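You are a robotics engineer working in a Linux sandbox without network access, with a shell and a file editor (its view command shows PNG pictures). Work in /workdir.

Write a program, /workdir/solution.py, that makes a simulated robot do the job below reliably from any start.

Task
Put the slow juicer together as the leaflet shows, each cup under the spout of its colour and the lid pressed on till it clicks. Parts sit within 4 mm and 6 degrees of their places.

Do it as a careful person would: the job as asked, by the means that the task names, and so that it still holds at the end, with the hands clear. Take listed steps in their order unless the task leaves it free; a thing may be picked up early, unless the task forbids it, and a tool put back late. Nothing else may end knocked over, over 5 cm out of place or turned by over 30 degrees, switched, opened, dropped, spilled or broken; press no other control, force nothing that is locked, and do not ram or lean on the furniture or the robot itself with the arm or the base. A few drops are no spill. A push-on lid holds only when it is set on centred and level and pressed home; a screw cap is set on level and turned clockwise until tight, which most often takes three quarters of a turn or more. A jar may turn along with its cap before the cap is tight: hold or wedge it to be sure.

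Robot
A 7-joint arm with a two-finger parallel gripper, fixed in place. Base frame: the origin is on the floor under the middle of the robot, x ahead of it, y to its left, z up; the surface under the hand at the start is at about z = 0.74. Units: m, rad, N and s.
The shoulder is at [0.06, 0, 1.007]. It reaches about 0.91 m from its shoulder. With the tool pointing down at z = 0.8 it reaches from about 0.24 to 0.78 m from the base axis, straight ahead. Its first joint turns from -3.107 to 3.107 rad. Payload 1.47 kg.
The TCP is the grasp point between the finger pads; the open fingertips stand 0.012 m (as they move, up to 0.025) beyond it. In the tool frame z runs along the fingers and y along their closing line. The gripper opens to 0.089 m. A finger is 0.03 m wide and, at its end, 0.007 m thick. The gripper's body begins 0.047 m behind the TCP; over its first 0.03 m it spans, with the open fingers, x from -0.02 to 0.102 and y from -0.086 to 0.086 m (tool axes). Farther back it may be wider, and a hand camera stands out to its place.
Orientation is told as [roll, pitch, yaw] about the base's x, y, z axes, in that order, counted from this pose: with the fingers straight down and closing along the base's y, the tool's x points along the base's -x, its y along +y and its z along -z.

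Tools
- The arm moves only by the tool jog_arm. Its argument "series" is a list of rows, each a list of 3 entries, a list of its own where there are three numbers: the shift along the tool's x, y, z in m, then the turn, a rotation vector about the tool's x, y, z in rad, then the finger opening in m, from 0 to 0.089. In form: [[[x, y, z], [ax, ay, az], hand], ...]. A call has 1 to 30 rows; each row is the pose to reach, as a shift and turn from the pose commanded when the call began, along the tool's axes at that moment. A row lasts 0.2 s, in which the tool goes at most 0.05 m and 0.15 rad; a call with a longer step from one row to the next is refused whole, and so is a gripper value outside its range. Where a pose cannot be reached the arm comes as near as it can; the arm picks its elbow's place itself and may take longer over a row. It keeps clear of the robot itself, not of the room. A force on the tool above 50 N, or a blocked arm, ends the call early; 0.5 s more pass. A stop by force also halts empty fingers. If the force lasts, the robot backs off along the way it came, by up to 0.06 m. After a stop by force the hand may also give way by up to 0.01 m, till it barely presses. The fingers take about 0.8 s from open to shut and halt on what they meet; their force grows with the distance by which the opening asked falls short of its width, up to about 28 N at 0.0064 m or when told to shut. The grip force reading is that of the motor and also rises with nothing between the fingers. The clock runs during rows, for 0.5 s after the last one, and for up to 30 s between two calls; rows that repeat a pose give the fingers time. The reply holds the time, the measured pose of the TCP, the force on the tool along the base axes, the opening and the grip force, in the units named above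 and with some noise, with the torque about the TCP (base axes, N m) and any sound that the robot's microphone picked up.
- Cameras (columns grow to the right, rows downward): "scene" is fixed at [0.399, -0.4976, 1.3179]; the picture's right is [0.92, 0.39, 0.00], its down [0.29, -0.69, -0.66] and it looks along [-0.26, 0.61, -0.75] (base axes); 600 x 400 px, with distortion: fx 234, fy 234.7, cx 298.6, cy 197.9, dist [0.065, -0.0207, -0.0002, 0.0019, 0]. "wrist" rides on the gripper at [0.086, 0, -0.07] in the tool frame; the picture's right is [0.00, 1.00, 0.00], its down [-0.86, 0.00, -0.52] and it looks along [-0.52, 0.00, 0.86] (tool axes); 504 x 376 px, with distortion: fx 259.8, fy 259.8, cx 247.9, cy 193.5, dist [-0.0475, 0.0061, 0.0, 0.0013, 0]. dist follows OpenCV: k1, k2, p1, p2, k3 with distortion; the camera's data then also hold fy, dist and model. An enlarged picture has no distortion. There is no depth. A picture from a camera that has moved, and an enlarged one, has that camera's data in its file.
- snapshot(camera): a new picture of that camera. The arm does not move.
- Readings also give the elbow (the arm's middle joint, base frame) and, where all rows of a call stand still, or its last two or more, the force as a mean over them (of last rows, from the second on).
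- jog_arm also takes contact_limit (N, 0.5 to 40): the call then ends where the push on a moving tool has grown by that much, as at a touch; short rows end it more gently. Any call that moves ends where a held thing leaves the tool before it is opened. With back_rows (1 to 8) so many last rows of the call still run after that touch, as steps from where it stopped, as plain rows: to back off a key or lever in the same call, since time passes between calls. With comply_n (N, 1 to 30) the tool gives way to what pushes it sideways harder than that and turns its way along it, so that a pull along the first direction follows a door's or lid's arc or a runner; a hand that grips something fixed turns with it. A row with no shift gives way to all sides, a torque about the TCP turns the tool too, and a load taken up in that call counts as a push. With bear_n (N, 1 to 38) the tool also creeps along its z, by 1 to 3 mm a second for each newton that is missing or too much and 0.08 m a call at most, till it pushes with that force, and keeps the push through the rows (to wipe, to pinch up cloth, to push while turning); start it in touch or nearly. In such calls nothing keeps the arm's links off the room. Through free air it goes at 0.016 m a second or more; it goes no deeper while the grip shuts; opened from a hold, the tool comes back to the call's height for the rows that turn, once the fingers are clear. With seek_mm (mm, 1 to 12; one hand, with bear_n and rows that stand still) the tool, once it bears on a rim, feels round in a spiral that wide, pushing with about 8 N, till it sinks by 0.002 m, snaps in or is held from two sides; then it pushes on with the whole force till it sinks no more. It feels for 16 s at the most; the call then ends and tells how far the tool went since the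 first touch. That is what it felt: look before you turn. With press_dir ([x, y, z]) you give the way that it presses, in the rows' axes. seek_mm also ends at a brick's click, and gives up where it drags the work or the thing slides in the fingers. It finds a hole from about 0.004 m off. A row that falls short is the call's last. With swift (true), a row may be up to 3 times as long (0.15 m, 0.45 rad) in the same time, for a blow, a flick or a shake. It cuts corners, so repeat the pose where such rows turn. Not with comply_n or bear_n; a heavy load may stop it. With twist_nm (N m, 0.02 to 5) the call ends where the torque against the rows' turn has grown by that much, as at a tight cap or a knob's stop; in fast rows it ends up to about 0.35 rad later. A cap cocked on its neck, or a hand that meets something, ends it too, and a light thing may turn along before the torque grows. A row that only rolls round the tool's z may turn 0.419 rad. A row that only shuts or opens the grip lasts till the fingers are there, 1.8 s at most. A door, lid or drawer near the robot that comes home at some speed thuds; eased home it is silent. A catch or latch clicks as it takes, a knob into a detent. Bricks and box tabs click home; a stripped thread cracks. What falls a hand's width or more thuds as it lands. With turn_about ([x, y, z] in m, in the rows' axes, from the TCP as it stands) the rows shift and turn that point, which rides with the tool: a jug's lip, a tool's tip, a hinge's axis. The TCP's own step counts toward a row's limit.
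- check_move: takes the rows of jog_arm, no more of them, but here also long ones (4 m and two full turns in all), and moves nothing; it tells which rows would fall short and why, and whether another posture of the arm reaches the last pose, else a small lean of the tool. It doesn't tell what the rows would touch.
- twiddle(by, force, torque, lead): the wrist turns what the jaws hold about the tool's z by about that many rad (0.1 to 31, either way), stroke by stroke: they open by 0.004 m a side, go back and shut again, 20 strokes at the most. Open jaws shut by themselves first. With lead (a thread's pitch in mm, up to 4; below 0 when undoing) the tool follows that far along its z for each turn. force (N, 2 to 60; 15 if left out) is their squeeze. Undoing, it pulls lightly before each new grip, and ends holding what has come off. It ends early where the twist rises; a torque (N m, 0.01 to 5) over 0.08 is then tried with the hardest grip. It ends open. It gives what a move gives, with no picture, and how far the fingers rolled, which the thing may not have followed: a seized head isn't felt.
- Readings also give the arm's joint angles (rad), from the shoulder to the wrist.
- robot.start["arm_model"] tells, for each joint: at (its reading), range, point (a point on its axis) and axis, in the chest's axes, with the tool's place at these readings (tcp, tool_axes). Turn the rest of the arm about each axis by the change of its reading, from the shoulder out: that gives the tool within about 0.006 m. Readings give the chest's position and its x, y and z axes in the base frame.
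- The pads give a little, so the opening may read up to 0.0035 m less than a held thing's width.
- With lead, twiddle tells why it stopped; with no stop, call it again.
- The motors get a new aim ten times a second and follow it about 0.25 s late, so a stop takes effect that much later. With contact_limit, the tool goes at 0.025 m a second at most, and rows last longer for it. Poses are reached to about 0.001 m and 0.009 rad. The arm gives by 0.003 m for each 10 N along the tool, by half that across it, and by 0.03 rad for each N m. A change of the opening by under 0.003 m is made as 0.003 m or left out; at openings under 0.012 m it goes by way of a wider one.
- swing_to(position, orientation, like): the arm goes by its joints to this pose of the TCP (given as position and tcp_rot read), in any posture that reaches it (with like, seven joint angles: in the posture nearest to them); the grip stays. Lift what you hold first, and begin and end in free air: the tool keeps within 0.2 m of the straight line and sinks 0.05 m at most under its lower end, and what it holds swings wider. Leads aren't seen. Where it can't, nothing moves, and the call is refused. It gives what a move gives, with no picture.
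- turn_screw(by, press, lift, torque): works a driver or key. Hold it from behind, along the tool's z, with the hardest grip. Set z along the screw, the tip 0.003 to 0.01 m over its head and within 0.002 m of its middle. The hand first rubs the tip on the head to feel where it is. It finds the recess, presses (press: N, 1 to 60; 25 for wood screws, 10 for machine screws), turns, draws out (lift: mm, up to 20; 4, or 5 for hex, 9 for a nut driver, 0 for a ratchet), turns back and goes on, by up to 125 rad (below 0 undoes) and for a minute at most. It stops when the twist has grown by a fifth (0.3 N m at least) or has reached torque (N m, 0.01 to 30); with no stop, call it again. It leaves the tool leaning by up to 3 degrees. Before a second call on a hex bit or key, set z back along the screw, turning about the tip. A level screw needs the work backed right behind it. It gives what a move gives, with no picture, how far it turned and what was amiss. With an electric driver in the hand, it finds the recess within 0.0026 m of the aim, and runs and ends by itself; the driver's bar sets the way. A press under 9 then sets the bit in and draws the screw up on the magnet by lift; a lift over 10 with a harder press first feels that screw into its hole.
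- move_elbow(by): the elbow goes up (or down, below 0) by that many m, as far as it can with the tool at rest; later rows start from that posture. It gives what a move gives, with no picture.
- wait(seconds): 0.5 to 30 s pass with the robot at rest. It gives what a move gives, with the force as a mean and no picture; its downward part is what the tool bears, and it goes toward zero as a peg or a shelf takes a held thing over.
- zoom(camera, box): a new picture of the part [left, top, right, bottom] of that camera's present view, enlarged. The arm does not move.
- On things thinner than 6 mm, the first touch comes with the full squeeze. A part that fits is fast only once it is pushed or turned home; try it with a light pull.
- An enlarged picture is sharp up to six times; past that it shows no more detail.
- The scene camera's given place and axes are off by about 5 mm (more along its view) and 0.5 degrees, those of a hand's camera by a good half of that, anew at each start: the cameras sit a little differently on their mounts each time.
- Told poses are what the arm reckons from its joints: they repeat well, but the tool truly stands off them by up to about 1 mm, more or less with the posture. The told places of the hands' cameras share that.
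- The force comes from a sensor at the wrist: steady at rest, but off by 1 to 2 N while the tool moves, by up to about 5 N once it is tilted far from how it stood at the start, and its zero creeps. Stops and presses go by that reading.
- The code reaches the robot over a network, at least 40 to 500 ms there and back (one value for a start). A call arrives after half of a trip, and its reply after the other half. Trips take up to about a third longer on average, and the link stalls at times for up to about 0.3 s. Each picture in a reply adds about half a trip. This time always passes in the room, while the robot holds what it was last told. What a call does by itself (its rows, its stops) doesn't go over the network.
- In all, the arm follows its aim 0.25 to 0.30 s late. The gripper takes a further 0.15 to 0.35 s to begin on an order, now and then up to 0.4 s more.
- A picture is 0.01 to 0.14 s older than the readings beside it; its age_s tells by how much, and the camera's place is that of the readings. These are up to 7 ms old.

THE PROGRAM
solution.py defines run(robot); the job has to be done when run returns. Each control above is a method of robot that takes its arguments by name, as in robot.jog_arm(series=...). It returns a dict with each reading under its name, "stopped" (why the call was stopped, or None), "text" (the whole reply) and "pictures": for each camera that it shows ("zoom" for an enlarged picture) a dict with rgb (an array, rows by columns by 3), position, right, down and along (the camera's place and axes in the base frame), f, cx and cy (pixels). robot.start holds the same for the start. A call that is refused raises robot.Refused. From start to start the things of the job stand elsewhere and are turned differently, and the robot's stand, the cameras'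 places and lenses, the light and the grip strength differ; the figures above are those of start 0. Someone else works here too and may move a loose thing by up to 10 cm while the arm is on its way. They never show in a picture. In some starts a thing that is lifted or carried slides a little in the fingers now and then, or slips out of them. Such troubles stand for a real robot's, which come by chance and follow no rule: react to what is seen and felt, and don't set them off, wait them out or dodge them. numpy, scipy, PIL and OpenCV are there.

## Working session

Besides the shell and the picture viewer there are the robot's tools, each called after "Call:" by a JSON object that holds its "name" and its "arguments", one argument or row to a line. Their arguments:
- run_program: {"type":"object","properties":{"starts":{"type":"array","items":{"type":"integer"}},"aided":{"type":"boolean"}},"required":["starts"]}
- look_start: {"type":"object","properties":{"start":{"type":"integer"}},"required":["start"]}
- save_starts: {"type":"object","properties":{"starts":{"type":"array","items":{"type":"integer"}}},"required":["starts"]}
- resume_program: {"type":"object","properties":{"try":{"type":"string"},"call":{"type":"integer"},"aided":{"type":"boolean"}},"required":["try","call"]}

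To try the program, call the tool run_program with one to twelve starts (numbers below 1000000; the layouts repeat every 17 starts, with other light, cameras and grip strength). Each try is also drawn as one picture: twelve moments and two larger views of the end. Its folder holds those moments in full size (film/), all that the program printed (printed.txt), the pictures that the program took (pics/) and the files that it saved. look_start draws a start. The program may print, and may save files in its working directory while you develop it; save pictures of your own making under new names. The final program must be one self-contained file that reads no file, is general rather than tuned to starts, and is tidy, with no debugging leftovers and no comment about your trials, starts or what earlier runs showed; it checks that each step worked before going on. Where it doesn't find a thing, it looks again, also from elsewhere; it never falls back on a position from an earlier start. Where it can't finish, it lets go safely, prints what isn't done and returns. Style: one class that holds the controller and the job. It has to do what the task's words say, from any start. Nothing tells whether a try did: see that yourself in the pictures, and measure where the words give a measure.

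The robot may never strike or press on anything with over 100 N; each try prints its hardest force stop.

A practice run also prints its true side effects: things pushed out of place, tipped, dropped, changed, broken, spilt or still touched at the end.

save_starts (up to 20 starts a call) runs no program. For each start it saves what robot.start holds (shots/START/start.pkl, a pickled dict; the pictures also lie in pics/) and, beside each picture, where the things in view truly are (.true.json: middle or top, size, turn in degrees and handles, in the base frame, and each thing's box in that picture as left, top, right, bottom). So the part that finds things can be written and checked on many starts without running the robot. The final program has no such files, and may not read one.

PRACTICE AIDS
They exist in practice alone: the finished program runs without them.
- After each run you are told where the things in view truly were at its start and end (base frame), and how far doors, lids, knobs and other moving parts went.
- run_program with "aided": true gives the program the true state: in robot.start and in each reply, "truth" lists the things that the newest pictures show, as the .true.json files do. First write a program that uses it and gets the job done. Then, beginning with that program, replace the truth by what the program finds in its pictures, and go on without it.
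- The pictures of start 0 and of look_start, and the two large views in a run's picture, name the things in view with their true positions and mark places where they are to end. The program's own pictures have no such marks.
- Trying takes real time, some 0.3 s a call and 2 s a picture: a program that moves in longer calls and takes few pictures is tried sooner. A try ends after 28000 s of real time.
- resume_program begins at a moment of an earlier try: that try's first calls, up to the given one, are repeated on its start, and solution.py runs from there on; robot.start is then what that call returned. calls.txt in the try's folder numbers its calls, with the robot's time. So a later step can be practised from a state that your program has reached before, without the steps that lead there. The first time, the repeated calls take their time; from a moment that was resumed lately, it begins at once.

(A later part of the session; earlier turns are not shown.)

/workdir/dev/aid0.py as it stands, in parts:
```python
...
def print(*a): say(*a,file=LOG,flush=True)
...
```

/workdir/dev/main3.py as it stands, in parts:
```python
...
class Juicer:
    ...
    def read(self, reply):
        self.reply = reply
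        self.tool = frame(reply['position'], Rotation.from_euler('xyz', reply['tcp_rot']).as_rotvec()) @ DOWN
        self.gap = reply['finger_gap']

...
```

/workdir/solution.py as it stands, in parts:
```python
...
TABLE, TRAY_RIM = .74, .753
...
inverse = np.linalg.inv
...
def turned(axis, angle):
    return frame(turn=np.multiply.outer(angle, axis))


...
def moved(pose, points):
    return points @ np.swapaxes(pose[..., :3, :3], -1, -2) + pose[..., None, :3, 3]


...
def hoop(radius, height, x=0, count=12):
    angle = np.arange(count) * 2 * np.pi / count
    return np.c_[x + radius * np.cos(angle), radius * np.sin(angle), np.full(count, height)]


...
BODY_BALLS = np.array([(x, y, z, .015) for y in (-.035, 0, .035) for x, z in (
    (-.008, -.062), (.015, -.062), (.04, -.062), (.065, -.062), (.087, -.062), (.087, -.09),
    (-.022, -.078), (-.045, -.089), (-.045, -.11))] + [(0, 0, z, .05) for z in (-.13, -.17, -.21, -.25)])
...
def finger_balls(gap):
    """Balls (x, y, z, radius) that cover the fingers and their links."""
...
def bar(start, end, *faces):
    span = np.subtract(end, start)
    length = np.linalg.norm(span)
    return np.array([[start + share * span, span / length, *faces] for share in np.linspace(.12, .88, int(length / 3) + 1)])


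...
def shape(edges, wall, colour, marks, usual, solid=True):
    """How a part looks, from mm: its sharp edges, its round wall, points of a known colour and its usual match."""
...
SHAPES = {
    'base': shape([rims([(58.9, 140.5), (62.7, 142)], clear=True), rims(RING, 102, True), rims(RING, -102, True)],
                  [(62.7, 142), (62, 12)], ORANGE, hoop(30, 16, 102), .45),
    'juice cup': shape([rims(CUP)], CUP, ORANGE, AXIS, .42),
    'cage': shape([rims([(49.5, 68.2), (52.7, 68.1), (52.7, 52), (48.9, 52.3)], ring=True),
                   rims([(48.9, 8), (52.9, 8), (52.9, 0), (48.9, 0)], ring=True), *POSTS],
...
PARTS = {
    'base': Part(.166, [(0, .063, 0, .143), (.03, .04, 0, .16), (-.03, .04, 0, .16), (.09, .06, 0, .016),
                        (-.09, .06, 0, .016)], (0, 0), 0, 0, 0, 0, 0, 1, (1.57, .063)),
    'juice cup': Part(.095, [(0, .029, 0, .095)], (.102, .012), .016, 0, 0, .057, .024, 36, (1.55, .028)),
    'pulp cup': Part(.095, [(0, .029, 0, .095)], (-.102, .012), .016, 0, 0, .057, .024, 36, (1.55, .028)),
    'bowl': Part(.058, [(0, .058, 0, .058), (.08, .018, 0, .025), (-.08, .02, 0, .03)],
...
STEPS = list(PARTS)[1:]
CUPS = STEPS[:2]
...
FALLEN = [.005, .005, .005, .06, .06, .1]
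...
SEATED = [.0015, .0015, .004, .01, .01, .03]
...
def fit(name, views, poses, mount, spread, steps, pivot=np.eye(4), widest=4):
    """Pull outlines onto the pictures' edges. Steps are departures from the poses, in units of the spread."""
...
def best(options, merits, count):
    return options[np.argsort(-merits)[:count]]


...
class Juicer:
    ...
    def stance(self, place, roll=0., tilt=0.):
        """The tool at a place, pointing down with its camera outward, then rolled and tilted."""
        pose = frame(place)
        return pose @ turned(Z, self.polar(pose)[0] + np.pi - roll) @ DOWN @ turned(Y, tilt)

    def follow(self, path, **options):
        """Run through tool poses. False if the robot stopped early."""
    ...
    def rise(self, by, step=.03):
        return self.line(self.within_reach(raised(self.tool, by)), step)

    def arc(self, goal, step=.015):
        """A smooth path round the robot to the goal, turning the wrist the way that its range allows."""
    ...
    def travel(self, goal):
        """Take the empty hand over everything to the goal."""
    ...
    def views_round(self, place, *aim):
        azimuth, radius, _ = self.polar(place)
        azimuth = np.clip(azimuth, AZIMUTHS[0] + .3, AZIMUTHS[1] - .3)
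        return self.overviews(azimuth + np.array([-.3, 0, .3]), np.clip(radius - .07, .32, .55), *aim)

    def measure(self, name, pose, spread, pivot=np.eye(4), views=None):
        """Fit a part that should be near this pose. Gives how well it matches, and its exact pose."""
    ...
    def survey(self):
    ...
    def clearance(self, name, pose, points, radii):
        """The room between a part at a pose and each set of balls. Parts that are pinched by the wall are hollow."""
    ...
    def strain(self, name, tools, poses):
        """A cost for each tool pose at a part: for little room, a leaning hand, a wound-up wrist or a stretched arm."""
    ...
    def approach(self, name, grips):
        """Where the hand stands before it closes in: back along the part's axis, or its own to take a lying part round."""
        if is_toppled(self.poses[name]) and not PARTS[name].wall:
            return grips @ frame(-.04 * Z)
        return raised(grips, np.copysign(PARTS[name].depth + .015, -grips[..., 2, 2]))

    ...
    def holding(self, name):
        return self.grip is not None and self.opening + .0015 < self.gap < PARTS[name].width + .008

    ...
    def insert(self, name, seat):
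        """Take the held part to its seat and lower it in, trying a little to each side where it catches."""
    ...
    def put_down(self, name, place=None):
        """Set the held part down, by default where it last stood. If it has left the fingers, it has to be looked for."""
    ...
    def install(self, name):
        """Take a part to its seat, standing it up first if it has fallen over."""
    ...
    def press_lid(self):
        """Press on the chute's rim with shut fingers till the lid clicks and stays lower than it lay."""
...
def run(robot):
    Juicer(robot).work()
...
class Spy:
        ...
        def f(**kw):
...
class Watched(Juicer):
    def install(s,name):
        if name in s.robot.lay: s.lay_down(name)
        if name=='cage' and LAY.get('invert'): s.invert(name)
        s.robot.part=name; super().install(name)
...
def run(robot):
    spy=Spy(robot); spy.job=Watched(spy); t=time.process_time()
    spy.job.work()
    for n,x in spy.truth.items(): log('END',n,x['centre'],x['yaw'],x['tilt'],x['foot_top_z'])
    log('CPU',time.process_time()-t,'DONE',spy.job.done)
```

```bash
cd /workdir; sed -n 330,690p dev/main3.py
```

```text
        for view in views:
            placings = inverse(view.camera @ mounts) @ parts
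            points, normals, support, shift, _ = trace(name, view, placings[0], reach)
            pixels = project(view, moved(placings, points))
            slopes = ((pixels[1:] - pixels[0]) * normals).sum(-1).swapaxes(0, 1) / .01
            weighted = .3 * support[:, None] * slopes
            stiffness, pull = stiffness + weighted @ slopes.swapaxes(1, 2), pull + (weighted * shift[:, None]).sum(-1)
        steps = steps + np.linalg.solve(stiffness, pull[..., None])[..., 0]
    return (*varied(poses, mount, steps * spread, pivot), steps)


def best(options, merits, count):
    return options[np.argsort(-merits)[:count]]


def scattered(name, poses, merits, each):
    """The best poses in order of merit, at most so many from each place."""
    poses = best(poses, merits, 800)
    middles = poses @ middle_of(name)
    return poses[np.tril(apart(middles[:, None], middles) < .04, -1).sum(1) < each]


class Juicer:
    """The controller and the job. Steps that cannot be done raise RuntimeError."""

    def __init__(self, robot):
        self.robot = robot
        self.read(robot.start)
        self.opening = .089
        model = robot.start['arm_model']
        chest = frame(robot.start['chest position'])
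        chest[:3, :3] = np.transpose(robot.start['chest axes'])
        tool = frame(model['tcp'])
        tool[:3, :3] = np.transpose(model['tool_axes'])
        self.rest_tool, self.rest_joints = chest @ tool, np.array(model['at'])
        self.pivots = moved(chest, np.array(model['point']))
        self.axes = np.array(model['axis']) @ chest[:3, :3].T
        self.axes /= np.linalg.norm(self.axes, axis=1)[:, None]
        self.shoulder = self.pivots[0] * [1, 1, 0]
        self.random = np.random.default_rng(0)
        self.mount = np.eye(4)
        self.poses = {}
        self.spots = {}
        self.misses = []
        self.grip = None
        self.done = set()

    # Moving the arm

    def read(self, reply):
        self.reply = reply
        self.tool = frame(reply['position'], Rotation.from_euler('xyz', reply['tcp_rot']).as_rotvec()) @ DOWN
        self.gap = reply['finger_gap']

    def polar(self, pose):
        x, y, z = np.moveaxis(pose[..., :3, 3] - self.shoulder, -1, 0)
        return np.arctan2(y, x), np.hypot(x, y), z

    def solve(self, tools):
        """Elbow-up joint angles for tool poses, whether they reach them, and where the joints then are."""
        azimuth = self.polar(tools)[0]
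        joints = np.tile([0, .4, 0, 1.3, 0, 1.4, 0], (len(tools), 1))
        joints[:, 0] = azimuth
        joints[:, 6] = wrap(azimuth - np.arctan2(-tools[:, 0, 1], tools[:, 1, 1]) - np.pi)
        for _ in range(20):
            link, pivots, axes = np.tile(np.eye(4), (len(tools), 1, 1)), [], []
            for pivot, axis, angle in zip(self.pivots, self.axes, (joints - self.rest_joints).T):
                pivots.append(link[:, :3, :3] @ pivot + link[:, :3, 3])
                axes.append(link[:, :3, :3] @ axis)
                link = link @ frame(pivot) @ turned(axis, angle) @ frame(-pivot)
            tool, pivots, axes = link @ self.rest_tool, np.stack(pivots, 1), np.stack(axes, 1)
            slopes = np.dstack([np.cross(axes, tool[:, None, :3, 3] - pivots), .3 * axes])
            slopes[:, 2] = 0
            error = np.hstack([(tools - tool)[:, :3, 3], .3 * turn_of(tools @ inverse(tool))])
            step = np.linalg.solve(slopes @ slopes.swapaxes(1, 2) + 2e-4 * np.eye(7), slopes @ error[..., None])
            joints += step[..., 0].clip(-.3, .3)
            joints[:, 3] = np.maximum(joints[:, 3], .62)
        joints[:, 6] = wrap(joints[:, 6])
        return joints, np.linalg.norm(error, axis=1) < .001, pivots

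    def within_reach(self, pose):
        """The pose, leaning outward just as much as the arm needs to get there."""
        place = frame(pose[:3, 3])
        leans = turned(-turned(Z, self.polar(pose)[0])[:3, 1], np.arange(0, 1.1, .02))
        options = place @ leans @ inverse(place) @ pose
        return options[np.argmax(self.solve(options)[1])]

    def stance(self, place, roll=0., tilt=0.):
        """The tool at a place, pointing down with its camera outward, then rolled and tilted."""
        pose = frame(place)
        return pose @ turned(Z, self.polar(pose)[0] + np.pi - roll) @ DOWN @ turned(Y, tilt)

    def follow(self, path, **options):
        """Run through tool poses. False if the robot stopped early."""
        for some in np.array_split(np.array(path), len(path) // 29 + 1):
            series = [[row[:3, 3].tolist(), turn_of(row).tolist(), self.opening] for row in inverse(self.tool) @ some]
            self.read(self.robot.jog_arm(series=series, **options))
            if self.reply['stopped']:
                return False
        return True

    def line(self, goal, step=.03, **options):
        shift, turn = (goal - self.tool)[:3, 3], turn_of(inverse(self.tool) @ goal)
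        count = int(max(np.linalg.norm(shift) / step, np.linalg.norm(turn) / .1)) + 1
        share = np.minimum(np.arange(1, count + 2) / count, 1)[:, None]
        return self.follow(frame(share * shift) @ self.tool @ frame(turn=share * turn), **options)

    def rise(self, by, step=.03):
        return self.line(self.within_reach(raised(self.tool, by)), step)

    def arc(self, goal, step=.015):
        """A smooth path round the robot to the goal, turning the wrist the way that its range allows."""
        ends = np.array([self.tool, goal])
        azimuth, radius, height = self.polar(ends)
        change = goal[:3, :3] @ self.tool[:3, :3].T
        twist = np.arctan2(change[1, 0] - change[0, 1], change[0, 0] + change[1, 1])
        unwound = np.diff(azimuth - self.solve(ends)[0][:, 6])[0]
        twist = unwound + wrap(twist - unwound)
        lean = turn_of(inverse(turned(Z, twist) @ self.tool) @ goal)
        length = np.linalg.norm([np.diff(azimuth) * radius.max(), np.diff(radius), np.diff(height)])
        count = int(max(length / step, np.hypot(twist, np.linalg.norm(lean)) / .075)) + 2
        share = (1 - np.cos(np.pi * np.arange(1, count + 1) / count)) / 2
        azimuth, radius, height = (start + share * (end - start) for start, end in (azimuth, radius, height))
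        path = turned(Z, share * twist) @ self.tool @ frame(turn=np.outer(share, lean))
        for _ in range(12):
            path[:, :3, 3] = self.shoulder + np.c_[radius * np.cos(azimuth), radius * np.sin(azimuth), height]
            if self.solve(path[:-1])[1].all():
                break
            radius = radius - .01 * np.sin(np.pi * share)
        return path

    def set_opening(self, opening):
        self.opening = opening
        self.follow([self.tool] * 2)

    def skyline(self):
        return max([TABLE + PARTS['base'].height] + [pose[2, 3] + PARTS[name].height for name, pose in self.poses.items()])

    def travel(self, goal):
        """Take the empty hand over everything to the goal."""
        height = self.skyline() + .11
        if self.tool[2, 3] < height - .01:
            self.rise(height - self.tool[2, 3])
        over = self.within_reach(raised(goal, max(height - goal[2, 3], 0)))
        angles = Rotation.from_matrix((over @ DOWN)[:3, :3]).as_euler('xyz')
        try:
            self.read(self.robot.swing_to(position=over[:3, 3].tolist(), orientation=angles.tolist(),
                                          like=self.solve(over[None])[0][0].tolist()))
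        except self.robot.Refused:
            self.follow(self.arc(over, .025))
        self.line(self.within_reach(goal))

    # Seeing

    def look(self, box, name=None):
        """A view of part of the wrist camera's field, in which the known parts other than the named one are blanked."""
        view = digest(self.robot.zoom(camera='wrist', box=box)['pictures']['zoom'], self.gap)
        for other in (self.poses.keys() if self.grip is None else {'base'}) - {name}:
            blank(view, other, self.poses[other], self.mount)
        return view

    def look_at(self, name, pose):
        part = PARTS[name]
        x, y, z = (inverse(self.tool @ CAMERA) @ pose @ [0, 0, .55 * part.height, 1])[:3]
        radius = max(abs(solid[0]) + solid[1] for solid in part.solids) + .04
        size = np.array([504, 376])
        half = size * min(260 / 376 * radius / z, .5)
        middle = np.clip([248 + 260 * x / z, 193 + 260 * y / z], half, size - half)
        return self.look(np.r_[middle - half, middle + half].tolist(), name)

    def overviews(self, azimuths, radius, *aim):
        """Pictures from high above the table: wide ones, or enlarged ones if a part and its pose are given."""
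        views = []
        for azimuth in azimuths:
            place = self.shoulder + [radius * np.cos(azimuth), radius * np.sin(azimuth), TABLE + .51]
            self.travel(self.stance(place, tilt=.45))
            views.append(self.look_at(*aim) if aim else self.look([85, 0, 419, 250]))
        return views

    def views_round(self, place, *aim):
        azimuth, radius, _ = self.polar(place)
        azimuth = np.clip(azimuth, AZIMUTHS[0] + .3, AZIMUTHS[1] - .3)
        return self.overviews(azimuth + np.array([-.3, 0, .3]), np.clip(radius - .07, .32, .55), *aim)

    def measure(self, name, pose, spread, pivot=np.eye(4), views=None):
        """Fit a part that should be near this pose. Gives how well it matches, and its exact pose."""
        views = views or [self.look_at(name, pose)]
        steps = self.random.normal(size=(400, 6)) * np.linspace(0, 1.4, 400)[:, None]
        rough = edge_match(name, views, varied(pose, self.mount, steps * spread, pivot)[0], self.mount, 3, 3)
        poses, _, steps = fit(name, views, pose, self.mount, spread, np.vstack([steps[0], best(steps, rough, 9)]), pivot)
        matches = edge_match(name, views, poses, self.mount)
        k = np.argmax(matches - .005 * (steps ** 2).sum(1))
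        if name == 'cage' and self.grip is None:
            # One edge of a post looks like the other, so every turn is tried.
            poses = poses[k] @ turned(Z, np.radians(range(-30, 30)))
            matches = edge_match(name, views, poses, self.mount)
            k = matches.argmax()
        self.note('measure', name, matches[k], pose, poses[k], colour_match(name, views, poses, self.mount)[k])
        return matches[k], poses[k]

    def scan(self, name, views, attitudes, height, spacing):
        """Likely poses of a part that rests on the table or a tray in these attitudes, its middle at this height."""
        part, found = PARTS[name], []
        for view in views:
            camera, pixels = view.camera @ self.mount, np.mgrid[0:504:spacing, 0:376:spacing].reshape(2, -1).T
            rays = np.c_[(pixels - view.centre) / view.focal, np.ones(len(pixels))] @ camera[:3, :3].T
            middles = frame(camera[:3, 3] + rays * (TABLE + .003 + height - camera[2, 3]) / rays[:, 2:])
            azimuth, radius, _ = self.polar(middles)
            middles = middles[(azimuth == azimuth.clip(*AZIMUTHS)) & (radius == radius.clip(*RADII))]
            for other, pose in self.poses.items():
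                middles = middles[apart(middles, pose) > PARTS[other].solids[0][1] + part.solids[0][1] - .02]
            poses = (middles[:, None] @ attitudes @ inverse(middle_of(name))).reshape(-1, 4, 4)
            if part.folds > 1:
                poses = best(poses, colour_match(name, [view], poses, self.mount), 8000)
            found.append(best(poses, edge_match(name, [view], poses, self.mount, spacing / 2, 4), 30 + 7 * part.folds))
        return np.vstack(found)

    def standing(self, name, views):
        return self.scan(name, views, np.eye(4), PARTS[name].height / 2, 5)

    def lying(self, name, views):
        tilt, height = PARTS[name].lying
        return self.scan(name, views, turned(Z, np.radians(range(0, 360, 15))) @ turned(Y, tilt), height, 8)

    def sift(self, name, views, poses):
        """The likeliest of many random poses, each bettered by a few rounds of trial and error."""
        poses = best(poses, colour_match(name, views, poses, self.mount), len(poses) // 3)
        poses = best(poses, edge_match(name, views, poses, self.mount, 4, 4), len(poses) // 40)
        for size in (1.6, 1.3, 1, .7):
            changes = self.random.normal(size=(12, len(poses), 6)) * FALLEN * np.linspace(0, size, 12)[:, None, None] ** .5
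            trials = varied(poses, self.mount, changes, middle_of(name))[0]
            matches = edge_match(name, views, trials.reshape(-1, 4, 4), self.mount, 3, 4).reshape(12, -1)
            poses = trials[matches.argmax(0), np.arange(len(poses))]
        return best(poses, matches.max(0), 200)

    def lodged(self, name, views):
        """Likely poses of a part that is caught askew in its seat."""
        shifts, turns = self.random.normal(size=(2, 20000, 3)) * self.random.uniform(size=(20000, 1))
        changes = np.c_[shifts[:, :2] * .02, abs(shifts[:, 2]) * .06, turns * [.4, .4, 0]]
        return self.sift(name, views, varied(self.seat(name), self.mount, changes, middle_of(name))[0])

    def perched(self, name, views, place):
        """Likely poses of a part that has come to rest anyhow, on or in other things near a place."""
        count, coloured = 200000, frame(-SHAPES[name].marks.mean(0))
        points = self.random.normal(place[:3, 3], .06, (count, 3))
        points[:, 2] = self.random.uniform(TABLE + .01, min(place[2, 3] - .04, self.skyline() + .08), count)
        weights = colour_match(name, views, frame(points) @ coloured, self.mount) ** 1.5
        points = self.random.choice(points, count, p=weights / weights.sum())
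        leans, spins = self.random.normal(0, [.7, .7, 0], (count, 3)), self.random.uniform(-np.pi, np.pi, count)
        poses = frame(points, leans) @ turned(Z, spins) @ coloured
        return self.sift(name, views, poses[apart(poses @ middle_of(name), place) < .12])

    def guess(self, name, views, poses, spread, least, count):
        """Refine so many of these poses, and give those that the pictures bear out well enough, the best first."""
        poses = (poses[:, None] @ turned(Z, np.radians(range(0, 360 // PARTS[name].folds, 10)))).reshape(-1, 4, 4)
        poses = scattered(name, poses, likeness(name, views, poses, self.mount, 2.5, 4), .3 * count)[:count]
        poses = fit(name, views, poses, self.mount, spread, np.zeros((len(poses), 6)), middle_of(name))[0]
        matches = likeness(name, views, poses, self.mount)
        self.note('search', name, matches.max(), poses[matches.argmax()], poses[matches.argmax()])
        return scattered(name, poses[matches > least], matches[matches > least], 1)

    def search(self, name):
        """Yield poses that are worth a closer look: from round the hand first, then from all over the table."""
        here, handled = self.tool, name in self.spots
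        places = [frame(self.shoulder, azimuth * Z) @ frame(radius * X)
                  for radius in (.47, .6) for azimuth in np.radians([30, -20, 80])]
        for place in [here, *places]:
            views = self.views_round(place)
            for kind in [self.standing] + [self.lodged, self.lying] * handled:
                yield from self.guess(name, views, kind(name, views), FALLEN, .25, 40)[:2]
            if handled and place is here:
                yield from self.guess(name, views, self.perched(name, views, here), FALLEN, .25, 80)[:3]

    def confirm(self, name, pose):
        """Test a guess, either end up, against enlarged pictures. Gives the better match and its pose."""
        views = self.views_round(pose, name, pose)
        starts = pose, pose @ flip_of(name)
        poses = np.array([self.measure(name, start, FALLEN, middle_of(name), views)[1] for start in starts])
        matches = likeness(name, views, poses, self.mount)
        self.note('likeness', name, matches.round(2))
        pose = poses[matches.argmax()]
        return matches.max() - .1 * is_upturned(pose), pose

    def find(self, name):
        """Search till a part is found beyond doubt, or else take the best match."""
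        tested = []
        for pose in self.search(name):
            if not any(np.allclose(pose[:3, 2:], other[:3, 2:], atol=[.15, .01]) for _, other in tested):
                tested.append(self.confirm(name, pose))
                if tested[-1][0] > .58:
                    break
        match, pose = max(tested, key=lambda test: test[0], default=(0, None))
        if match < .4:
            raise RuntimeError(f'the {name} was not found')
        self.poses[name] = pose

    def calibrate(self):
        """Measure the base from four sides, and with it how the camera sits on the hand."""
        views = []
        top = self.poses['base'][:3, 3] + .14 * Z
        for roll, tilt in ((-2.2, 0), (-.7, .4), (.8, -.1), (2.3, .25)):
            self.travel(self.stance(top, roll, tilt) @ frame([.01, 0, -.16]))
            views.append(self.look_at('base', self.poses['base']))
        level = levelled(self.poses['base'])
        poses, mounts, _ = fit('base', views, level @ turned(Z, [0, np.pi]), self.mount,
                               [.005, .005, .003, 0, 0, .05] + MOUNT, np.zeros((2, 12)), widest=7)
        k = np.argmax(colour_match('base', views, poses, mounts))
        self.poses['base'], self.mount = poses[k], mounts[k]
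        match = edge_match('base', views, poses[k:k + 1], self.mount)[0]
        self.note('calibrate', 'base', match, level, poses[k])
        return match > .8

    def survey(self):
        views = self.overviews(np.radians([-25, 10, 45, 80]), .455)
        for name in SHAPES:
            for pose in self.guess(name, views, self.standing(name, views), STANDING, .45, 40)[:1]:
                self.poses[name] = pose
            if name == 'base' and not (self.poses and self.calibrate()):
                self.poses.clear()
                self.find(name)
                if not self.calibrate():
                    raise RuntimeError('the base could not be measured')
        for name in [name for name in SHAPES if name not in self.poses]:
            self.find(name)

    # Planning grips

    def seat(self, name):
        x, z = PARTS[name].seat
        return self.poses['base'] @ frame([x, 0, z])

    def release_gap(self, name):
        return PARTS[name].width + .022

    def clearance(self, name, pose, points, radii):
        """The room between a part at a pose and each set of balls. Parts that are pinched by the wall are hollow."""
        x, y, z = np.moveaxis(moved(inverse(pose), points), -1, 0)
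        gaps = []
        for middle, radius, bottom, top in PARTS[name].solids:
            out = np.hypot(x - middle, y) - radius
            if PARTS[name].wall and not middle:
                out = np.maximum(out, -out - .005)
            gaps.append(np.maximum(out, np.maximum(z - top, bottom - z)) - radii)
        return np.min(gaps, axis=(0, 2))

    def strain(self, name, tools, poses):
        """A cost for each tool pose at a part: for little room, a leaning hand, a wound-up wrist or a stretched arm."""
        joints, reached, pivots = self.solve(tools)
        fingers = finger_balls(self.release_gap(name))
        forearm = np.linspace(pivots[:, 3], pivots[:, 5], 6, axis=1)
        body = np.hstack([moved(tools, BODY_BALLS[:, :3]), forearm]), np.r_[BODY_BALLS[:, 3], [.055] * 6]
        hand = np.hstack([moved(tools, fingers[:, :3]), body[0]]), np.r_[fingers[:, 3], body[1]]
        room = np.min([self.clearance(other, pose, *(body if other == name else hand)) for other, pose in poses.items()]
                      + [(hand[0][..., 2] - hand[1]).min(1) - TABLE], axis=0)
        wound = abs(joints[:, 6]) + (.6 if name == 'auger' else 0)
        stretched = np.maximum(.95 - joints[:, 3], 0)
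        return (6 * np.maximum(1 - room / .015, 0) ** 2 + 50 * (room < .002) + (tilt_of(tools @ DOWN) / .42) ** 2
                + (wound / 2.2) ** 6 + (stretched / .3) ** 2 + 1000 * (~reached | (room < -.008)))

    def place_strain(self, name, place, grips):
        poses = {other: pose for other, pose in self.poses.items() if other != name and apart(pose, place) > .02}
```

```bash
cd /workdir; sed -n 690,1100p dev/main3.py
```

```text
        poses = {other: pose for other, pose in self.poses.items() if other != name and apart(pose, place) > .02}
        rise = PARTS[name].entry + .025 - PARTS[name].seat[1]
        return np.maximum(*(self.strain(name, raised(place @ grips, by), poses) for by in (0, rise)))

    def approach(self, name, grips):
        """Where the hand stands before it closes in: back along the part's axis, or its own to take a lying part round."""
        if is_toppled(self.poses[name]) and not PARTS[name].wall:
            return grips @ frame(-.04 * Z)
        return raised(grips, np.copysign(PARTS[name].depth + .015, -grips[..., 2, 2]))

    def grip_choices(self, name):
        """Grips all round the part, 36 of each kind, and the cost of taking it by each as it is now."""
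        part, pose = PARTS[name], self.poses[name]
        tilts = range(-140, 150, 10) if is_toppled(pose) else [-20, -10, 0, 5, 10, 15, 20, 30, 45]
        eases = [0, .007, -.02, -.04] if is_toppled(pose) and name in CUPS else [0, .007]
        side, ease, tilt, yaw = (axis.ravel() for axis in np.meshgrid(
            np.unique([-part.wall, part.wall]), eases, np.radians(tilts), np.radians(range(0, 360, 10)), indexing='ij'))
        inset = min(part.depth / 2, .015)
        grips = (turned(Z, yaw) @ frame(np.outer(side, Y) + np.outer(part.height - part.depth + inset + ease, Z))
                 @ DOWN @ turned(Y, tilt) @ frame((inset - fingertip(part.width)) * Z))
        if name == 'cage' and is_upturned(pose):
            grips = flip_of(name) @ grips
        costs = np.maximum(*(self.strain(name, pose @ tools, self.poses) for tools in (grips, self.approach(name, grips))))
        for tool in self.misses:
            costs += 30 * np.isclose((pose @ grips)[:, :3], tool[:3], atol=[.3, .3, .3, .02]).all((1, 2))
        return grips, costs + 3 * (ease > 0) + 1000 * (side != 0) * (abs(tilt) > 1.25)

    def place_choices(self, name):
        """Where to take a part, with a penalty and the number of turns that will do: to its seat, or if it is toppled,
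        upright where it lies, upright where it stood, or at least into a better lie."""
        part, pose, spot = PARTS[name], self.poses[name], self.spots[name]
        if not is_toppled(pose):
            return [(0, self.seat(name), part.folds)]
        (tilt, height), middle = part.lying, (pose @ middle_of(name))[:3, 3]
        heading = turned(Z, self.polar(spot)[0] + 1.4 * is_upturned(pose))
        laid = raised(spot, height) @ heading @ turned(Y, -tilt) @ inverse(middle_of(name))
        choices = [(5, spot, 36)]
        if abs(tilt_of(pose) - tilt) < .06 and middle[2] < TABLE + height + .009:
            choices.append((0, frame([*middle[:2], TABLE]), 36))
        if apart(pose, laid) > .03 or not np.allclose(pose[:3, 2], laid[:3, 2], atol=.2):
            choices.append((30, laid, 36))
        return choices

    def plan(self, name):
        """The grip and the place that go best together."""
        grips, picking = self.grip_choices(name)
        plans = []
        for penalty, place, folds in self.place_choices(name):
            placing = self.place_strain(name, place, grips).reshape(-1, folds, 36 // folds)
            costs = penalty + picking + np.broadcast_to(placing.min(1, keepdims=True), placing.shape).ravel()
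            plans.append((costs.min(), grips[costs.argmin()], place, folds))
        cost, grip, place, folds = min(plans, key=lambda plan: plan[0])
        self.note('plan', name, [round(p[0]) for p in plans].index(round(cost)), np.degrees(tilt_of(grip @ DOWN)).round(), cost.round(1), grip[2, 3].round(3))
        if cost > 1000:
            raise RuntimeError(f'the {name} is out of reach')
        return grip, self.easiest(name, grip, place, folds)

    def easiest(self, name, grip, place, folds):
        """The turn of a place in which a part in this grip is best set there."""
        turns = turned(Z, np.arange(folds) * 2 * np.pi / folds)
        return place @ turns[np.argmin(self.place_strain(name, place, turns @ grip))]

    def off_rims(self, name, tool):
        """A tool pose at a part in the machine, raised till the fingers are above the rims of the parts round it."""
        fingers = finger_balls(PARTS[name].width)
        lowest = (moved(tool, fingers[:, :3])[:, 2] - fingers[:, 3]).min()
        return raised(tool, max(self.poses['base'][2, 3] + PARTS[name].floor + .002 - lowest, 0))

    def bulk(self, name):
        """Balls in the tool's frame that outline the hand and the held part."""
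        hull = np.vstack([hoop(radius, end, middle) for middle, radius, *ends in PARTS[name].solids for end in ends])
        return np.vstack([np.c_[moved(inverse(self.grip), hull), np.zeros(len(hull))], finger_balls(self.gap), BODY_BALLS])

    def way_in(self, name, seat):
        """The shift from a seat to where the part comes down: a cup slides in from the side, if there is room."""
        aside, balls = frame(.35 * (seat - self.poses['base'])[:3, 3] * [1, 1, 0]), self.bulk(name)
        points = moved(raised(aside @ seat @ self.grip, np.arange(.02, .15, .02)), balls[:, :3])
        room = min(self.clearance(other, self.poses[other], points, balls[:, 3]).min() for other in self.poses.keys() - {name})
        return aside if room > .005 else np.eye(4)

    def headroom(self, name, tools):
        """For each tool pose, the least height at which the hand and the held part clear everything."""
        balls = self.bulk(name)
        points = moved(tools, balls[:, :3])
        ground = np.full(points.shape[:2], TRAY_RIM)
        for other in self.poses.keys() - {name}:
            x, y, _ = np.moveaxis(moved(inverse(self.poses[other]), points), -1, 0)
            for middle, radius, _, top in PARTS[other].solids:
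                near = np.hypot(x - middle, y) < radius + balls[:, 3] + .03
                ground = np.maximum(ground, near * (self.poses[other][2, 3] + top))
        return tools[:, 2, 3] + (ground + .028 + balls[:, 3] - points[..., 2]).max(1)

    # Handling parts

    def still_there(self, name, leeway):
        """Measure a loose part anew, and forget it if it is gone. False if it has moved by more than the leeway."""
        known = self.poses.pop(name)
        start, spread = (levelled(known), STANDING) if tilt_of(known) < .06 else (known, FALLEN)
        match, pose = self.measure(name, start, spread, middle_of(name))
        if match < PRESENT:
            return False
        self.poses[name] = pose
        return apart(pose, known) < leeway

    def holding(self, name):
        return self.grip is not None and self.opening + .0015 < self.gap < PARTS[name].width + .008

    def pick(self, name, grip):
        part = PARTS[name]
        approach = self.approach(name, grip)
        self.opening = self.release_gap(name)
        start = self.poses[name] @ approach
        self.travel(raised(start, self.poses[name][2, 3] + .175 - start[2, 3]))
        if not self.still_there(name, .015):
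            return False
        start, goal = self.poses[name] @ approach, self.poses[name] @ grip
        if apart(self.poses[name], self.poses['base']) < .03:
            goal = self.off_rims(name, goal)
        free = self.line(start, .01, contact_limit=8) and self.line(goal, .003, contact_limit=5)
        if self.still_there(name, .012 if is_toppled(self.poses[name]) else .004) and free:
            self.set_opening(0 if part.wall else part.width - .004)
            self.grip = inverse(self.poses[name]) @ self.tool
            if self.holding(name):
                return True
            self.grip = None
            self.set_opening(self.release_gap(name))
        self.misses.append(goal)
        self.line(raised(start, max(self.tool[2, 3] - start[2, 3], 0)), .01)
        return False

    def check_grip(self, name):
        """Measure how the part sits in the fingers now. False if it is lost or cannot be made out."""
        if not self.holding(name):
            return False
        pivot = frame(self.grip[:3, 3]) @ turned(Z, np.arctan2(-self.grip[0, 1], self.grip[1, 1]))
        expected = self.poses[name] = self.tool @ inverse(self.grip)
        views = [self.look_at(name, expected)]
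        match, pose = self.measure(name, expected, HELD, pivot, views)
        if match < .8:
            wider, slid = self.measure(name, raised(expected, -.018), SLID, pivot, views)
            if wider > max(match + .11, PRESENT):
                match, pose = wider, slid
        if match < .25:
            return False
        self.poses[name], self.grip = pose, inverse(pose) @ self.tool
        return True

    def carry(self, name, place):
        """Lift the held part, take it along low as far as the way is free, then over the rest to above a place.
        False if it is lost."""
        for leg in range(3):
            path = self.arc(place @ self.grip)
            levels = np.maximum.accumulate(np.maximum(self.headroom(name, path), self.tool[2, 3]))
            k = (0, np.argmax(np.arange(len(path)) * (levels[-1] - levels)), -1)[leg]
            goal = self.within_reach(raised(path[k], levels[k] - path[k, 2, 3]))
            if not (self.rise(levels[k] - self.tool[2, 3], .015) and self.follow(self.arc(goal)) and self.holding(name)):
                return False
            self.check_grip(name)
        return True

    def lower(self, name, pose, step, force):
        """Bring the held part to a pose, as far as the fingers have room. Tells how much of the way is left."""
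        goal = self.off_rims(name, pose @ self.grip)
        self.line(goal, step, contact_limit=force)
        return self.tool[2, 3] - goal[2, 3]

    def insert(self, name, seat):
        """Take the held part to its seat and lower it in, trying a little to each side where it catches."""
        aside = self.way_in(name, seat)
        if not self.carry(name, aside @ seat):
            return False
        entry = raised(seat, PARTS[name].entry + .006 - PARTS[name].seat[1])
        nudges = frame(np.vstack([0 * Z, hoop(.0012, 0, count=4), hoop(.0025, 0, count=6)]))
        for nudge, allowed in zip(nudges, np.linspace(.004, .009, len(nudges))):
            self.lower(name, aside @ raised(entry, .012), .005, 5)
            if not self.check_grip(name):
                return False
            for _ in range(3):
                self.line(nudge @ entry @ self.grip, .005)
                if apart(self.tool @ inverse(self.grip), nudge @ entry) < .0005:
                    break
            left, before = self.lower(name, nudge @ seat, .002, 4), self.grip
            if not self.check_grip(name):
                return False
            left -= (self.grip - before)[2, 3]
            self.note('left', name, round(left * 1e3, 1))
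            if self.mesh_auger(seat) if name == 'auger' else left < allowed:
                return True
        return False

    def mesh_auger(self, seat):
        """Turn the auger till it drops onto the hex shaft, then set it in the middle of its play."""
        way = 1 if self.reply['joint angles'][6] > 0 else -1
        home = (seat @ self.grip)[2, 3]

        def spun(angles):
            return seat @ turned(Z, way * angles) @ inverse(seat) @ self.tool
        for _ in range(8):
            if self.tool[2, 3] < home + .005:
                self.line(raised(self.tool, home + .002 - self.tool[2, 3]), .002, contact_limit=4)
                self.follow(spun(.015 * np.arange(1, 29)), twist_nm=.05)
                self.follow(spun(-.02 * np.arange(1, 10)))
                return True
            self.follow(spun(.03 * np.arange(1, 8)), bear_n=4, twist_nm=.1, press_dir=(-self.tool[2, :3]).tolist())
        return False

    def let_go(self, name):
        self.poses[name] = self.tool @ inverse(self.grip)
        clear, self.grip = self.poses[name] @ self.approach(name, self.grip), None
        self.set_opening(self.release_gap(name))
        self.line(self.within_reach(clear), .01)
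        self.rise(max(.04, TABLE + .21 - self.tool[2, 3]))

    def put_down(self, name, place=None):
        """Set the held part down, by default where it last stood. If it has left the fingers, it has to be looked for."""
        if self.holding(name):
            place = self.easiest(name, self.grip, self.spots[name], 36) if place is None else place
            self.carry(name, place)
            if self.holding(name):
                self.line(raised(place, -.006) @ self.grip, .004, contact_limit=3)
        lost = not self.holding(name)
        self.let_go(name)
        if lost:
            del self.poses[name]

    def is_seated(self, name):
        """Whether a part, as last measured, is well within the tolerance of its place."""
        folds, off = PARTS[name].folds, inverse(self.seat(name)) @ self.poses[name]
        turn = wrap(folds * turn_of(levelled(off))[2]) / folds if folds < 36 else 0
        return np.hypot(*off[:2, 3]) < .003 and abs(off[2, 3]) < .004 and max(tilt_of(off), abs(turn)) < .07

    def inspect(self, name, seat):
        """Measure a part in its seat, and forget it if it is not there."""
        match, self.poses[name] = self.measure(name, seat, SEATED)
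        if match < PRESENT:
            del self.poses[name]

    def install(self, name):
        """Take a part to its seat, standing it up first if it has fallen over."""
        for _ in range(12):
            if name not in self.poses:
                self.find(name)
            if self.is_seated(name):
                return
            pose = self.poses[name]
            if name not in self.spots or (tilt_of(pose) < .06 and pose[2, 3] < TABLE + .009):
                self.spots[name] = frame([*pose[:2, 3], TABLE])
            grip, place = self.plan(name)
            if not self.pick(name, grip):
                continue
            if is_toppled(pose):
                self.put_down(name, place)
            elif self.insert(name, place):
                self.let_go(name)
                self.inspect(name, place)
            else:
                self.put_down(name)
        raise RuntimeError(f'the {name} would not go into its place')

    def touch(self, pose):
        """The tool's height when it bears lightly on what is at this pose."""
        self.line(raised(pose, .005), .005)
        self.line(raised(pose, -.006), .0006, contact_limit=3)
        self.follow([raised(self.tool, -.002)] * 3)
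        return self.tool[2, 3]

    def press_lid(self):
        """Press on the chute's rim with shut fingers till the lid clicks and stays lower than it lay."""
        top = raised(self.seat('lid'), PARTS['lid'].height)
        rim = top[:3, 3] - .0235 * turned(Z, self.polar(top)[0])[:3, 0]
        goal = self.within_reach(raised(self.stance(rim), .06))
        goal[:3, 3] = rim - fingertip(0) * goal[:3, 2]
        self.opening = 0
        self.follow(self.arc(raised(goal, .025)))
        resting = self.touch(goal)
        for _ in range(3):
            for _ in range(20):
                force = np.array(self.reply['wrist_force'])
                if force[2] > 42 or self.reply.get('heard'):
                    break
                self.follow([frame([*(force[:2] * .0002), -.002]) @ self.tool] * 3)
            self.note('press', force, self.reply.get('heard'))
            sunk = resting - self.touch(goal)
            self.note('sunk', round(sunk * 1e3, 1))
            if sunk > .0005:
                self.rise(.05, .01)
                return
        raise RuntimeError('the lid did not click')

    def work(self):
        try:
            self.survey()
            for name in STEPS:
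                self.install(name)
                if name == 'lid':
                    self.press_lid()
                self.done.add(name)
            for name in CUPS:
                seat = self.seat(name)
                if self.measure(name, seat, SEATED, views=self.views_round(seat, name, seat))[0] < .3:
                    del self.poses[name]
                    self.done.remove(name)
                    self.install(name)
                    self.done.add(name)
        except (RuntimeError, self.robot.Refused) as trouble:
            print(f'Stopped: {trouble}. Not done:', ', '.join(step for step in STEPS if step not in self.done))
            if self.grip is not None:
                self.put_down(name)
        self.travel(self.stance(self.shoulder + [.35, 0, 1.2]))

    def note(self, *a):
        pass


def run(robot):
    Juicer(robot).work()
```

```bash
cd /workdir; python - <<'E'
import re
src=open('dev/main3.py').read()
lines=[l for l in src.split('\n') if not re.match(r'\s*self\.note\(',l)]
s='\n'.join(lines)
s=s.replace("""
    def note(self, *a):
        pass
""","")
open('dev/final.py','w').write(s)
E
grep -n note dev/final.py; awk 'length>120{print FILENAME": "FNR": "length}' dev/final.py | wc -l; awk 'length>120{print FNR": "length": "$0}' dev/final.py; python -m pyflakes dev/final.py 2>&1 | head; tail -20 dev/final.py; cat dev/aid2.py | head -150
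```

```text
13
112: 123:     return np.vstack([np.stack([x * X + r * out + z * Z, np.cross(Z, out), *((out, -out) if clear else faces[k:k + 2])], 1)
119: 124:     return np.array([[start + share * span, span / length, *faces] for share in np.linspace(.12, .88, int(length / 3) + 1)])
147: 121: POSTS = [bar(foot, foot + 40 * Z, Z, -Z) for side in (-.1, .1) for foot in moved(turned(Z, side), hoop(51, 10, count=6))]
220: 122:     return np.vstack([cv2.remap(image, some, None, cv2.INTER_LINEAR) for some in batches]).reshape(*pixels.shape[:-1], -1)
466: 123:         return max([TABLE + PARTS['base'].height] + [pose[2, 3] + PARTS[name].height for name, pose in self.poses.items()])
519: 121:         poses, _, steps = fit(name, views, pose, self.mount, spread, np.vstack([steps[0], best(steps, rough, 9)]), pivot)
558: 123:             changes = self.random.normal(size=(12, len(poses), 6)) * FALLEN * np.linspace(0, size, 12)[:, None, None] ** .5
691: 123:         """Where the hand stands before it closes in: back along the part's axis, or its own to take a lying part round."""
708: 123:         costs = np.maximum(*(self.strain(name, pose @ tools, self.poses) for tools in (grips, self.approach(name, grips))))
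756: 123:         return np.vstack([np.c_[moved(inverse(self.grip), hull), np.zeros(len(hull))], finger_balls(self.gap), BODY_BALLS])
762: 127:         room = min(self.clearance(other, self.poses[other], points, balls[:, 3]).min() for other in self.poses.keys() - {name})
840: 121:             if not (self.rise(levels[k] - self.tool[2, 3], .015) and self.follow(self.arc(goal)) and self.holding(name)):
898: 122:         """Set the held part down, by default where it last stood. If it has left the fingers, it has to be looked for."""
python3.13: No module named pyflakes
                self.install(name)
                if name == 'lid':
                    self.press_lid()
                self.done.add(name)
            for name in CUPS:
                seat = self.seat(name)
                if self.measure(name, seat, SEATED, views=self.views_round(seat, name, seat))[0] < .3:
                    del self.poses[name]
                    self.done.remove(name)
                    self.install(name)
                    self.done.add(name)
        except (RuntimeError, self.robot.Refused) as trouble:
            print(f'Stopped: {trouble}. Not done:', ', '.join(step for step in STEPS if step not in self.done))
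            if self.grip is not None:
                self.put_down(name)
        self.travel(self.stance(self.shoulder + [.35, 0, 1.2]))


def run(robot):
    Juicer(robot).work()


import pickle, time, sys
LOG=open('log.txt','w')
def log(*a): print(*a,file=LOG,flush=True)
NAMES={'base':'juicer motor base','juice cup':'juice cup','pulp cup':'pulp cup','bowl':'juicing bowl','cage':'wiper cage','strainer':'strainer basket','auger':'auger','lid':'feed chute lid','pusher':'pusher'}
def plan_drops(robot):
    g=np.random.default_rng(int(robot.start['pictures']['wrist']['rgb'].sum()))
    return {n:[g.uniform(*DROP_RANGE)] for n in STEPS if g.uniform()<DROP_P.get(n,DROP_P[''])}
class Spy:
    def __init__(s,robot): s.r=robot; s.start=robot.start; s.Refused=robot.Refused; s.n=0; s.truth={}; s.now={}; s.job=None; s.part=None; s.drops=plan_drops(robot); s.g=np.random.default_rng(1+int(robot.start['pictures']['wrist']['rgb'].sum())); s.lay=[n for n in STEPS if s.g.uniform()<LAY.get(n,0)]
    def __getattr__(s,k):
        def f(**kw):
            j=s.job; cut=None
            if k=='jog_arm' and j.grip is not None and s.drops.get(s.part):
                pts=np.array([[0,0,0]]+[x[0] for x in kw['series']]); dist=np.cumsum(np.linalg.norm(np.diff(pts,axis=0),axis=1))
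                if dist[-1]>s.drops[s.part][0]:
                    cut=int(np.argmax(dist>s.drops[s.part][0])); s.drops[s.part].pop(0); rows=kw['series'][:cut+4]
                    kw={**kw,'series':[[a,b,c if i<cut else min(j.gap+.012,.089)] for i,(a,b,c) in enumerate(rows)]}
                else: s.drops[s.part][0]-=dist[-1]
            try:
                r=getattr(s.r,k)(**kw)
                if cut is not None:
                    s.n+=1; log('INJECT',s.part,f'#{s.n}',r['position'],r.get('heard'))
                    r=dict(s.r.jog_arm(series=[[[0,0,0],[0,0,0],j.opening]]*3)); r['stopped']='left'
            except s.Refused as e: s.n+=1; log('REFUSED',k,str(e)[:200]); raise
            s.n+=1
            if k=='zoom':
                s.now={x['name']:x for x in r.get('truth',[])}; s.truth={**s.truth,**s.now}
                fr=sys._getframe(1); st=[]; name=''
                while fr: st.append(fr.f_code.co_name); name=name or fr.f_locals.get('name',''); fr=fr.f_back
                tag=next(x for x in st if x not in('look','look_at','measure','<listcomp>','views_round'))
                tag='is_seated' if tag=='inspect' else 'confirm' if tag=='overviews' and 'look_at' in st else 'overview' if tag=='overviews' else tag
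                pic=dict(r['pictures']['zoom']); pic['png']=cv2.imencode('.png',pic.pop('rgb')[:,:,::-1])[1]; j=s.job
                pickle.dump(dict(pic=pic,tool=j.tool,gap=j.gap,truth=s.now,alltruth=s.truth,poses=dict(j.poses),mount=j.mount,grip=j.grip),open(f'v{s.n:03d}_{name.replace(" ","-")}_{tag.replace("_","")}.pkl','wb'))
                s.tag=tag
            else:
                skip=('time','position','tcp_rot','wrist_force','wrist_torque','finger_gap','grip_force','joint angles','elbow','chest position','chest axes',"joints allow a turn about the tool's z of",'mean force')
                extra=[x[:110] for x in r['text'].split('\n') if x.split(':')[0] not in skip]
                log(f'  #{s.n}',k[:3],len(kw.get('series',[])),{a:b for a,b in kw.items() if a in('contact_limit','bear_n','twist_nm')} or '','t',r['time'],r['position'],r['tcp_rot'],'F',r['wrist_force'],'T',r['wrist_torque'],'g',r['finger_gap'],r['grip_force'],'q',np.round(r['joint angles'],2)[[2,3,6]].tolist(),extra or '')
            return r
        return f
class Watched(Juicer):
    def install(s,name):
        if name in s.robot.lay: s.lay_down(name)
        if name=='cage' and LAY.get('invert'): s.invert(name)
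        s.robot.part=name; super().install(name)
    def invert(j,name):
        for _ in range(3):
            if name not in j.poses: j.find(name)
            spot=j.spots[name]=frame([*j.poses[name][:2,3],TABLE])
            place=raised(spot,.053)@turned(Z,j.polar(spot)[0]+1.57)@turned(Y,-1.57)@inverse(middle_of(name))
            j.place_choices=lambda n:[(0,place,36)]
            g,p=j.plan(name); del j.place_choices
            if j.pick(name,g): break
        j.put_down(name,p); j.poses.pop(name,0); j.find(name)
        j.poses[name]=j.poses[name]@flip_of(name)
        g,p=j.plan(name)
        if j.pick(name,g): j.put_down(name,p)
        j.poses.pop(name,0); log('LAID inverted',name)
    def lay_down(j,name):
        g=j.robot.g
        for _ in range(3):
            if name not in j.poses: j.find(name)
            j.spots[name]=frame([*j.poses[name][:2,3],TABLE]); ok=j.pick(name,j.plan(name)[0])
            if ok: break
        j.rise(.13,.015)
        az,r,z=j.polar(j.tool)
        goal=frame(turned(Z,az)[:3,0]*(.08 if r<.55 else 0))@j.tool
        place=frame(goal[:3,3]); axis=turned(Z,az+g.uniform(-1.5,1.5)-np.pi/2)[:3,0]
        j.line(place@turned(axis,1.25)@inverse(place)@goal,.02); j.line(raised(j.tool,-.13),.004,contact_limit=3)
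        j.spots[name]=frame([*j.poses[name][:2,3],TABLE]); j.let_go(name); del j.poses[name]; log('LAID',name)
    def note(s,*a):
        if a[0] in('measure','search','calibrate'):
            kind,name,q,p0,p=a[:5]; t=(s.robot.now if kind=='measure' else s.robot.truth).get(NAMES[name]); c=moved(p,PARTS[name].height/2*Z[None])[0]
            d=inverse(p0)@p
            log(kind if kind!='measure' else s.robot.tag,name,f'#{s.robot.n} q {q:.2f} d',((p-p0)[:3,3]*1e3).round(1),np.degrees(turn_of(d)).round(1),'at',c.round(4),*(('err',((c-t['centre'])*1e3).round(1),'ttilt',t['tilt'],'tyaw',t['yaw'],'yaw',round(np.degrees(np.arctan2(p[1,0],p[0,0])),1)) if t else ()),'tilt',np.degrees(tilt_of(p)).round(1),*[np.round(x,2) for x in a[5:]])
        else: log(*a)
def run(robot):
    spy=Spy(robot); spy.job=Watched(spy); t=time.process_time()
    spy.job.work()
    for n,x in spy.truth.items(): log('END',n,x['centre'],x['yaw'],x['tilt'],x['foot_top_z'])
    log('CPU',time.process_time()-t,'DONE',spy.job.done)
```

View /workdir/start0/pics/000_scene.png

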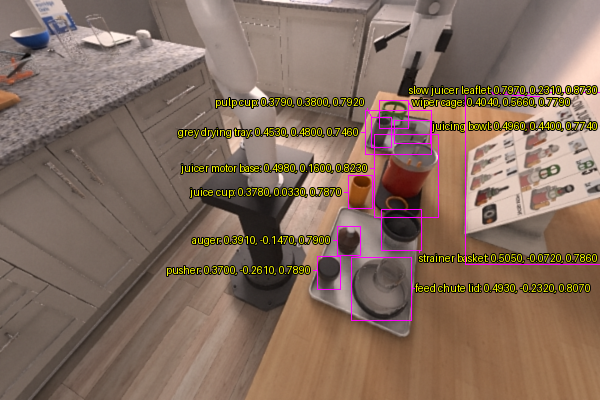

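```bash
cd /workdir; python - <<'E'
s=open('dev/final.py').read()
def rep(a,b):
    global s
    assert s.count(a)==1,(s.count(a),a)
    s=s.replace(a,b)
rep("""    return np.vstack([np.stack([x * X + r * out + z * Z, np.cross(Z, out), *((out, -out) if clear else faces[k:k + 2])], 1)
                      for k, (r, z) in enumerate(profile)])
""","""    pairs = [(out, -out)] * len(profile) if clear else zip(faces, faces[1:])
    return np.vstack([np.stack([x * X + r * out + z * Z, np.cross(Z, out), *pair], 1)
                      for (r, z), pair in zip(profile, pairs)])
""")
rep("""    return np.array([[start + share * span, span / length, *faces] for share in np.linspace(.12, .88, int(length / 3) + 1)])
""","""    shares = np.linspace(.12, .88, int(length / 3) + 1)
    return np.array([[start + share * span, span / length, *faces] for share in shares])
""")
rep("""POSTS = [bar(foot, foot + 40 * Z, Z, -Z) for side in (-.1, .1) for foot in moved(turned(Z, side), hoop(51, 10, count=6))]
""","""POSTS = [bar(foot, foot + 40 * Z, Z, -Z)
         for side in (-.1, .1) for foot in moved(turned(Z, side), hoop(51, 10, count=6))]
""")
rep("""    return np.vstack([cv2.remap(image, some, None, cv2.INTER_LINEAR) for some in batches]).reshape(*pixels.shape[:-1], -1)
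""","""    values = np.vstack([cv2.remap(image, some, None, cv2.INTER_LINEAR) for some in batches])
    return values.reshape(*pixels.shape[:-1], -1)
""")
rep("""        return max([TABLE + PARTS['base'].height] + [pose[2, 3] + PARTS[name].height for name, pose in self.poses.items()])
""","""        tops = [pose[2, 3] + PARTS[name].height for name, pose in self.poses.items()]
        return max([TABLE + PARTS['base'].height, *tops])
""")
rep("""        poses, _, steps = fit(name, views, pose, self.mount, spread, np.vstack([steps[0], best(steps, rough, 9)]), pivot)
""","""        steps = np.vstack([steps[0], best(steps, rough, 9)])
        poses, _, steps = fit(name, views, pose, self.mount, spread, steps, pivot)
""")
rep("""            changes = self.random.normal(size=(12, len(poses), 6)) * FALLEN * np.linspace(0, size, 12)[:, None, None] ** .5
""","""            sizes = np.linspace(0, size, 12)[:, None, None] ** .5
            changes = self.random.normal(size=(12, len(poses), 6)) * FALLEN * sizes
""")
rep('''        """Where the hand stands before it closes in: back along the part's axis, or its own to take a lying part round."""
''','''        """Where the hand stands before it closes in: back along the part's axis, or its own for a lying part."""
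''')
rep("""        costs = np.maximum(*(self.strain(name, pose @ tools, self.poses) for tools in (grips, self.approach(name, grips))))
""","""        stages = grips, self.approach(name, grips)
        costs = np.maximum(*(self.strain(name, pose @ tools, self.poses) for tools in stages))
""")
rep("""        return np.vstack([np.c_[moved(inverse(self.grip), hull), np.zeros(len(hull))], finger_balls(self.gap), BODY_BALLS])
""","""        held = np.c_[moved(inverse(self.grip), hull), np.zeros(len(hull))]
        return np.vstack([held, finger_balls(self.gap), BODY_BALLS])
""")
rep("""        room = min(self.clearance(other, self.poses[other], points, balls[:, 3]).min() for other in self.poses.keys() - {name})
""","""        others = self.poses.keys() - {name}
        room = min(self.clearance(other, self.poses[other], points, balls[:, 3]).min() for other in others)
""")
rep("""            if not (self.rise(levels[k] - self.tool[2, 3], .015) and self.follow(self.arc(goal)) and self.holding(name)):
""","""            arrived = self.rise(levels[k] - self.tool[2, 3], .015) and self.follow(self.arc(goal))
            if not (arrived and self.holding(name)):
""")
rep('''        """Set the held part down, by default where it last stood. If it has left the fingers, it has to be looked for."""
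''','''        """Set the held part down, by default where it last stood. If it has left the fingers, forget where it is."""
''')
a=s.index("    def work(self):"); b=s.index("def run(robot):")
s=s[:a]+'''    def assemble(self):
        """Fit the parts in the leaflet's order, then make sure that both cups still stand under their spouts."""
        self.survey()
        for name in STEPS:
            self.install(name)
            if name == 'lid':
                self.press_lid()
            self.done.add(name)
        for name in CUPS:
            seat = self.seat(name)
            if self.measure(name, seat, SEATED, views=self.views_round(seat, name, seat))[0] < .3:
                del self.poses[name]
                self.done.remove(name)
                self.install(name)
                self.done.add(name)

    def work(self):
        try:
            self.assemble()
        except (RuntimeError, self.robot.Refused) as trouble:
            undone = [name for name in STEPS if name not in self.done]
            print(f'Stopped: {trouble}. Not done:', ', '.join(undone))
            if self.grip is not None:
                self.put_down(undone[0])
        self.travel(self.stance(self.shoulder + [.35, 0, 1.2]))


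'''+s[b:]
open('dev/final.py','w').write(s)
E
awk 'length>120{print FNR": "length": "$0}' dev/final.py
python - <<'E'
import sys; sys.path.insert(0,'/workdir/dev')
import final as f, main3 as m, numpy as np, ast, re
for n in f.SHAPES: assert np.array_equal(f.SHAPES[n].edges,m.SHAPES[n].edges),n
src=open('/workdir/dev/final.py').read(); t=ast.parse(src)
names=[n.name for n in ast.walk(t) if isinstance(n,ast.FunctionDef)]+[x.id for n in t.body if isinstance(n,ast.Assign) for tg in n.targets for x in ast.walk(tg) if isinstance(x,ast.Name)]
for n in names:
    if len(re.findall(r'\b'+n+r'\b',src))<2: print('unused',n)
for fn in ast.walk(t):
    if isinstance(fn,ast.FunctionDef):
        st={x.id for x in ast.walk(fn) if isinstance(x,ast.Name) and isinstance(x.ctx,ast.Store)}|{a.arg for a in fn.args.args}
        ld={x.id for x in ast.walk(fn) if isinstance(x,ast.Name) and isinstance(x.ctx,ast.Load)}
        if st-ld-{'_','self'}: print(fn.name,st-ld)
E
cp dev/final.py solution.py; wc solution.py; grep -n "open(\|truth\|pickle" solution.py
```

```text
unused run
unused __init__
 1010  6507 52528 solution.py
```

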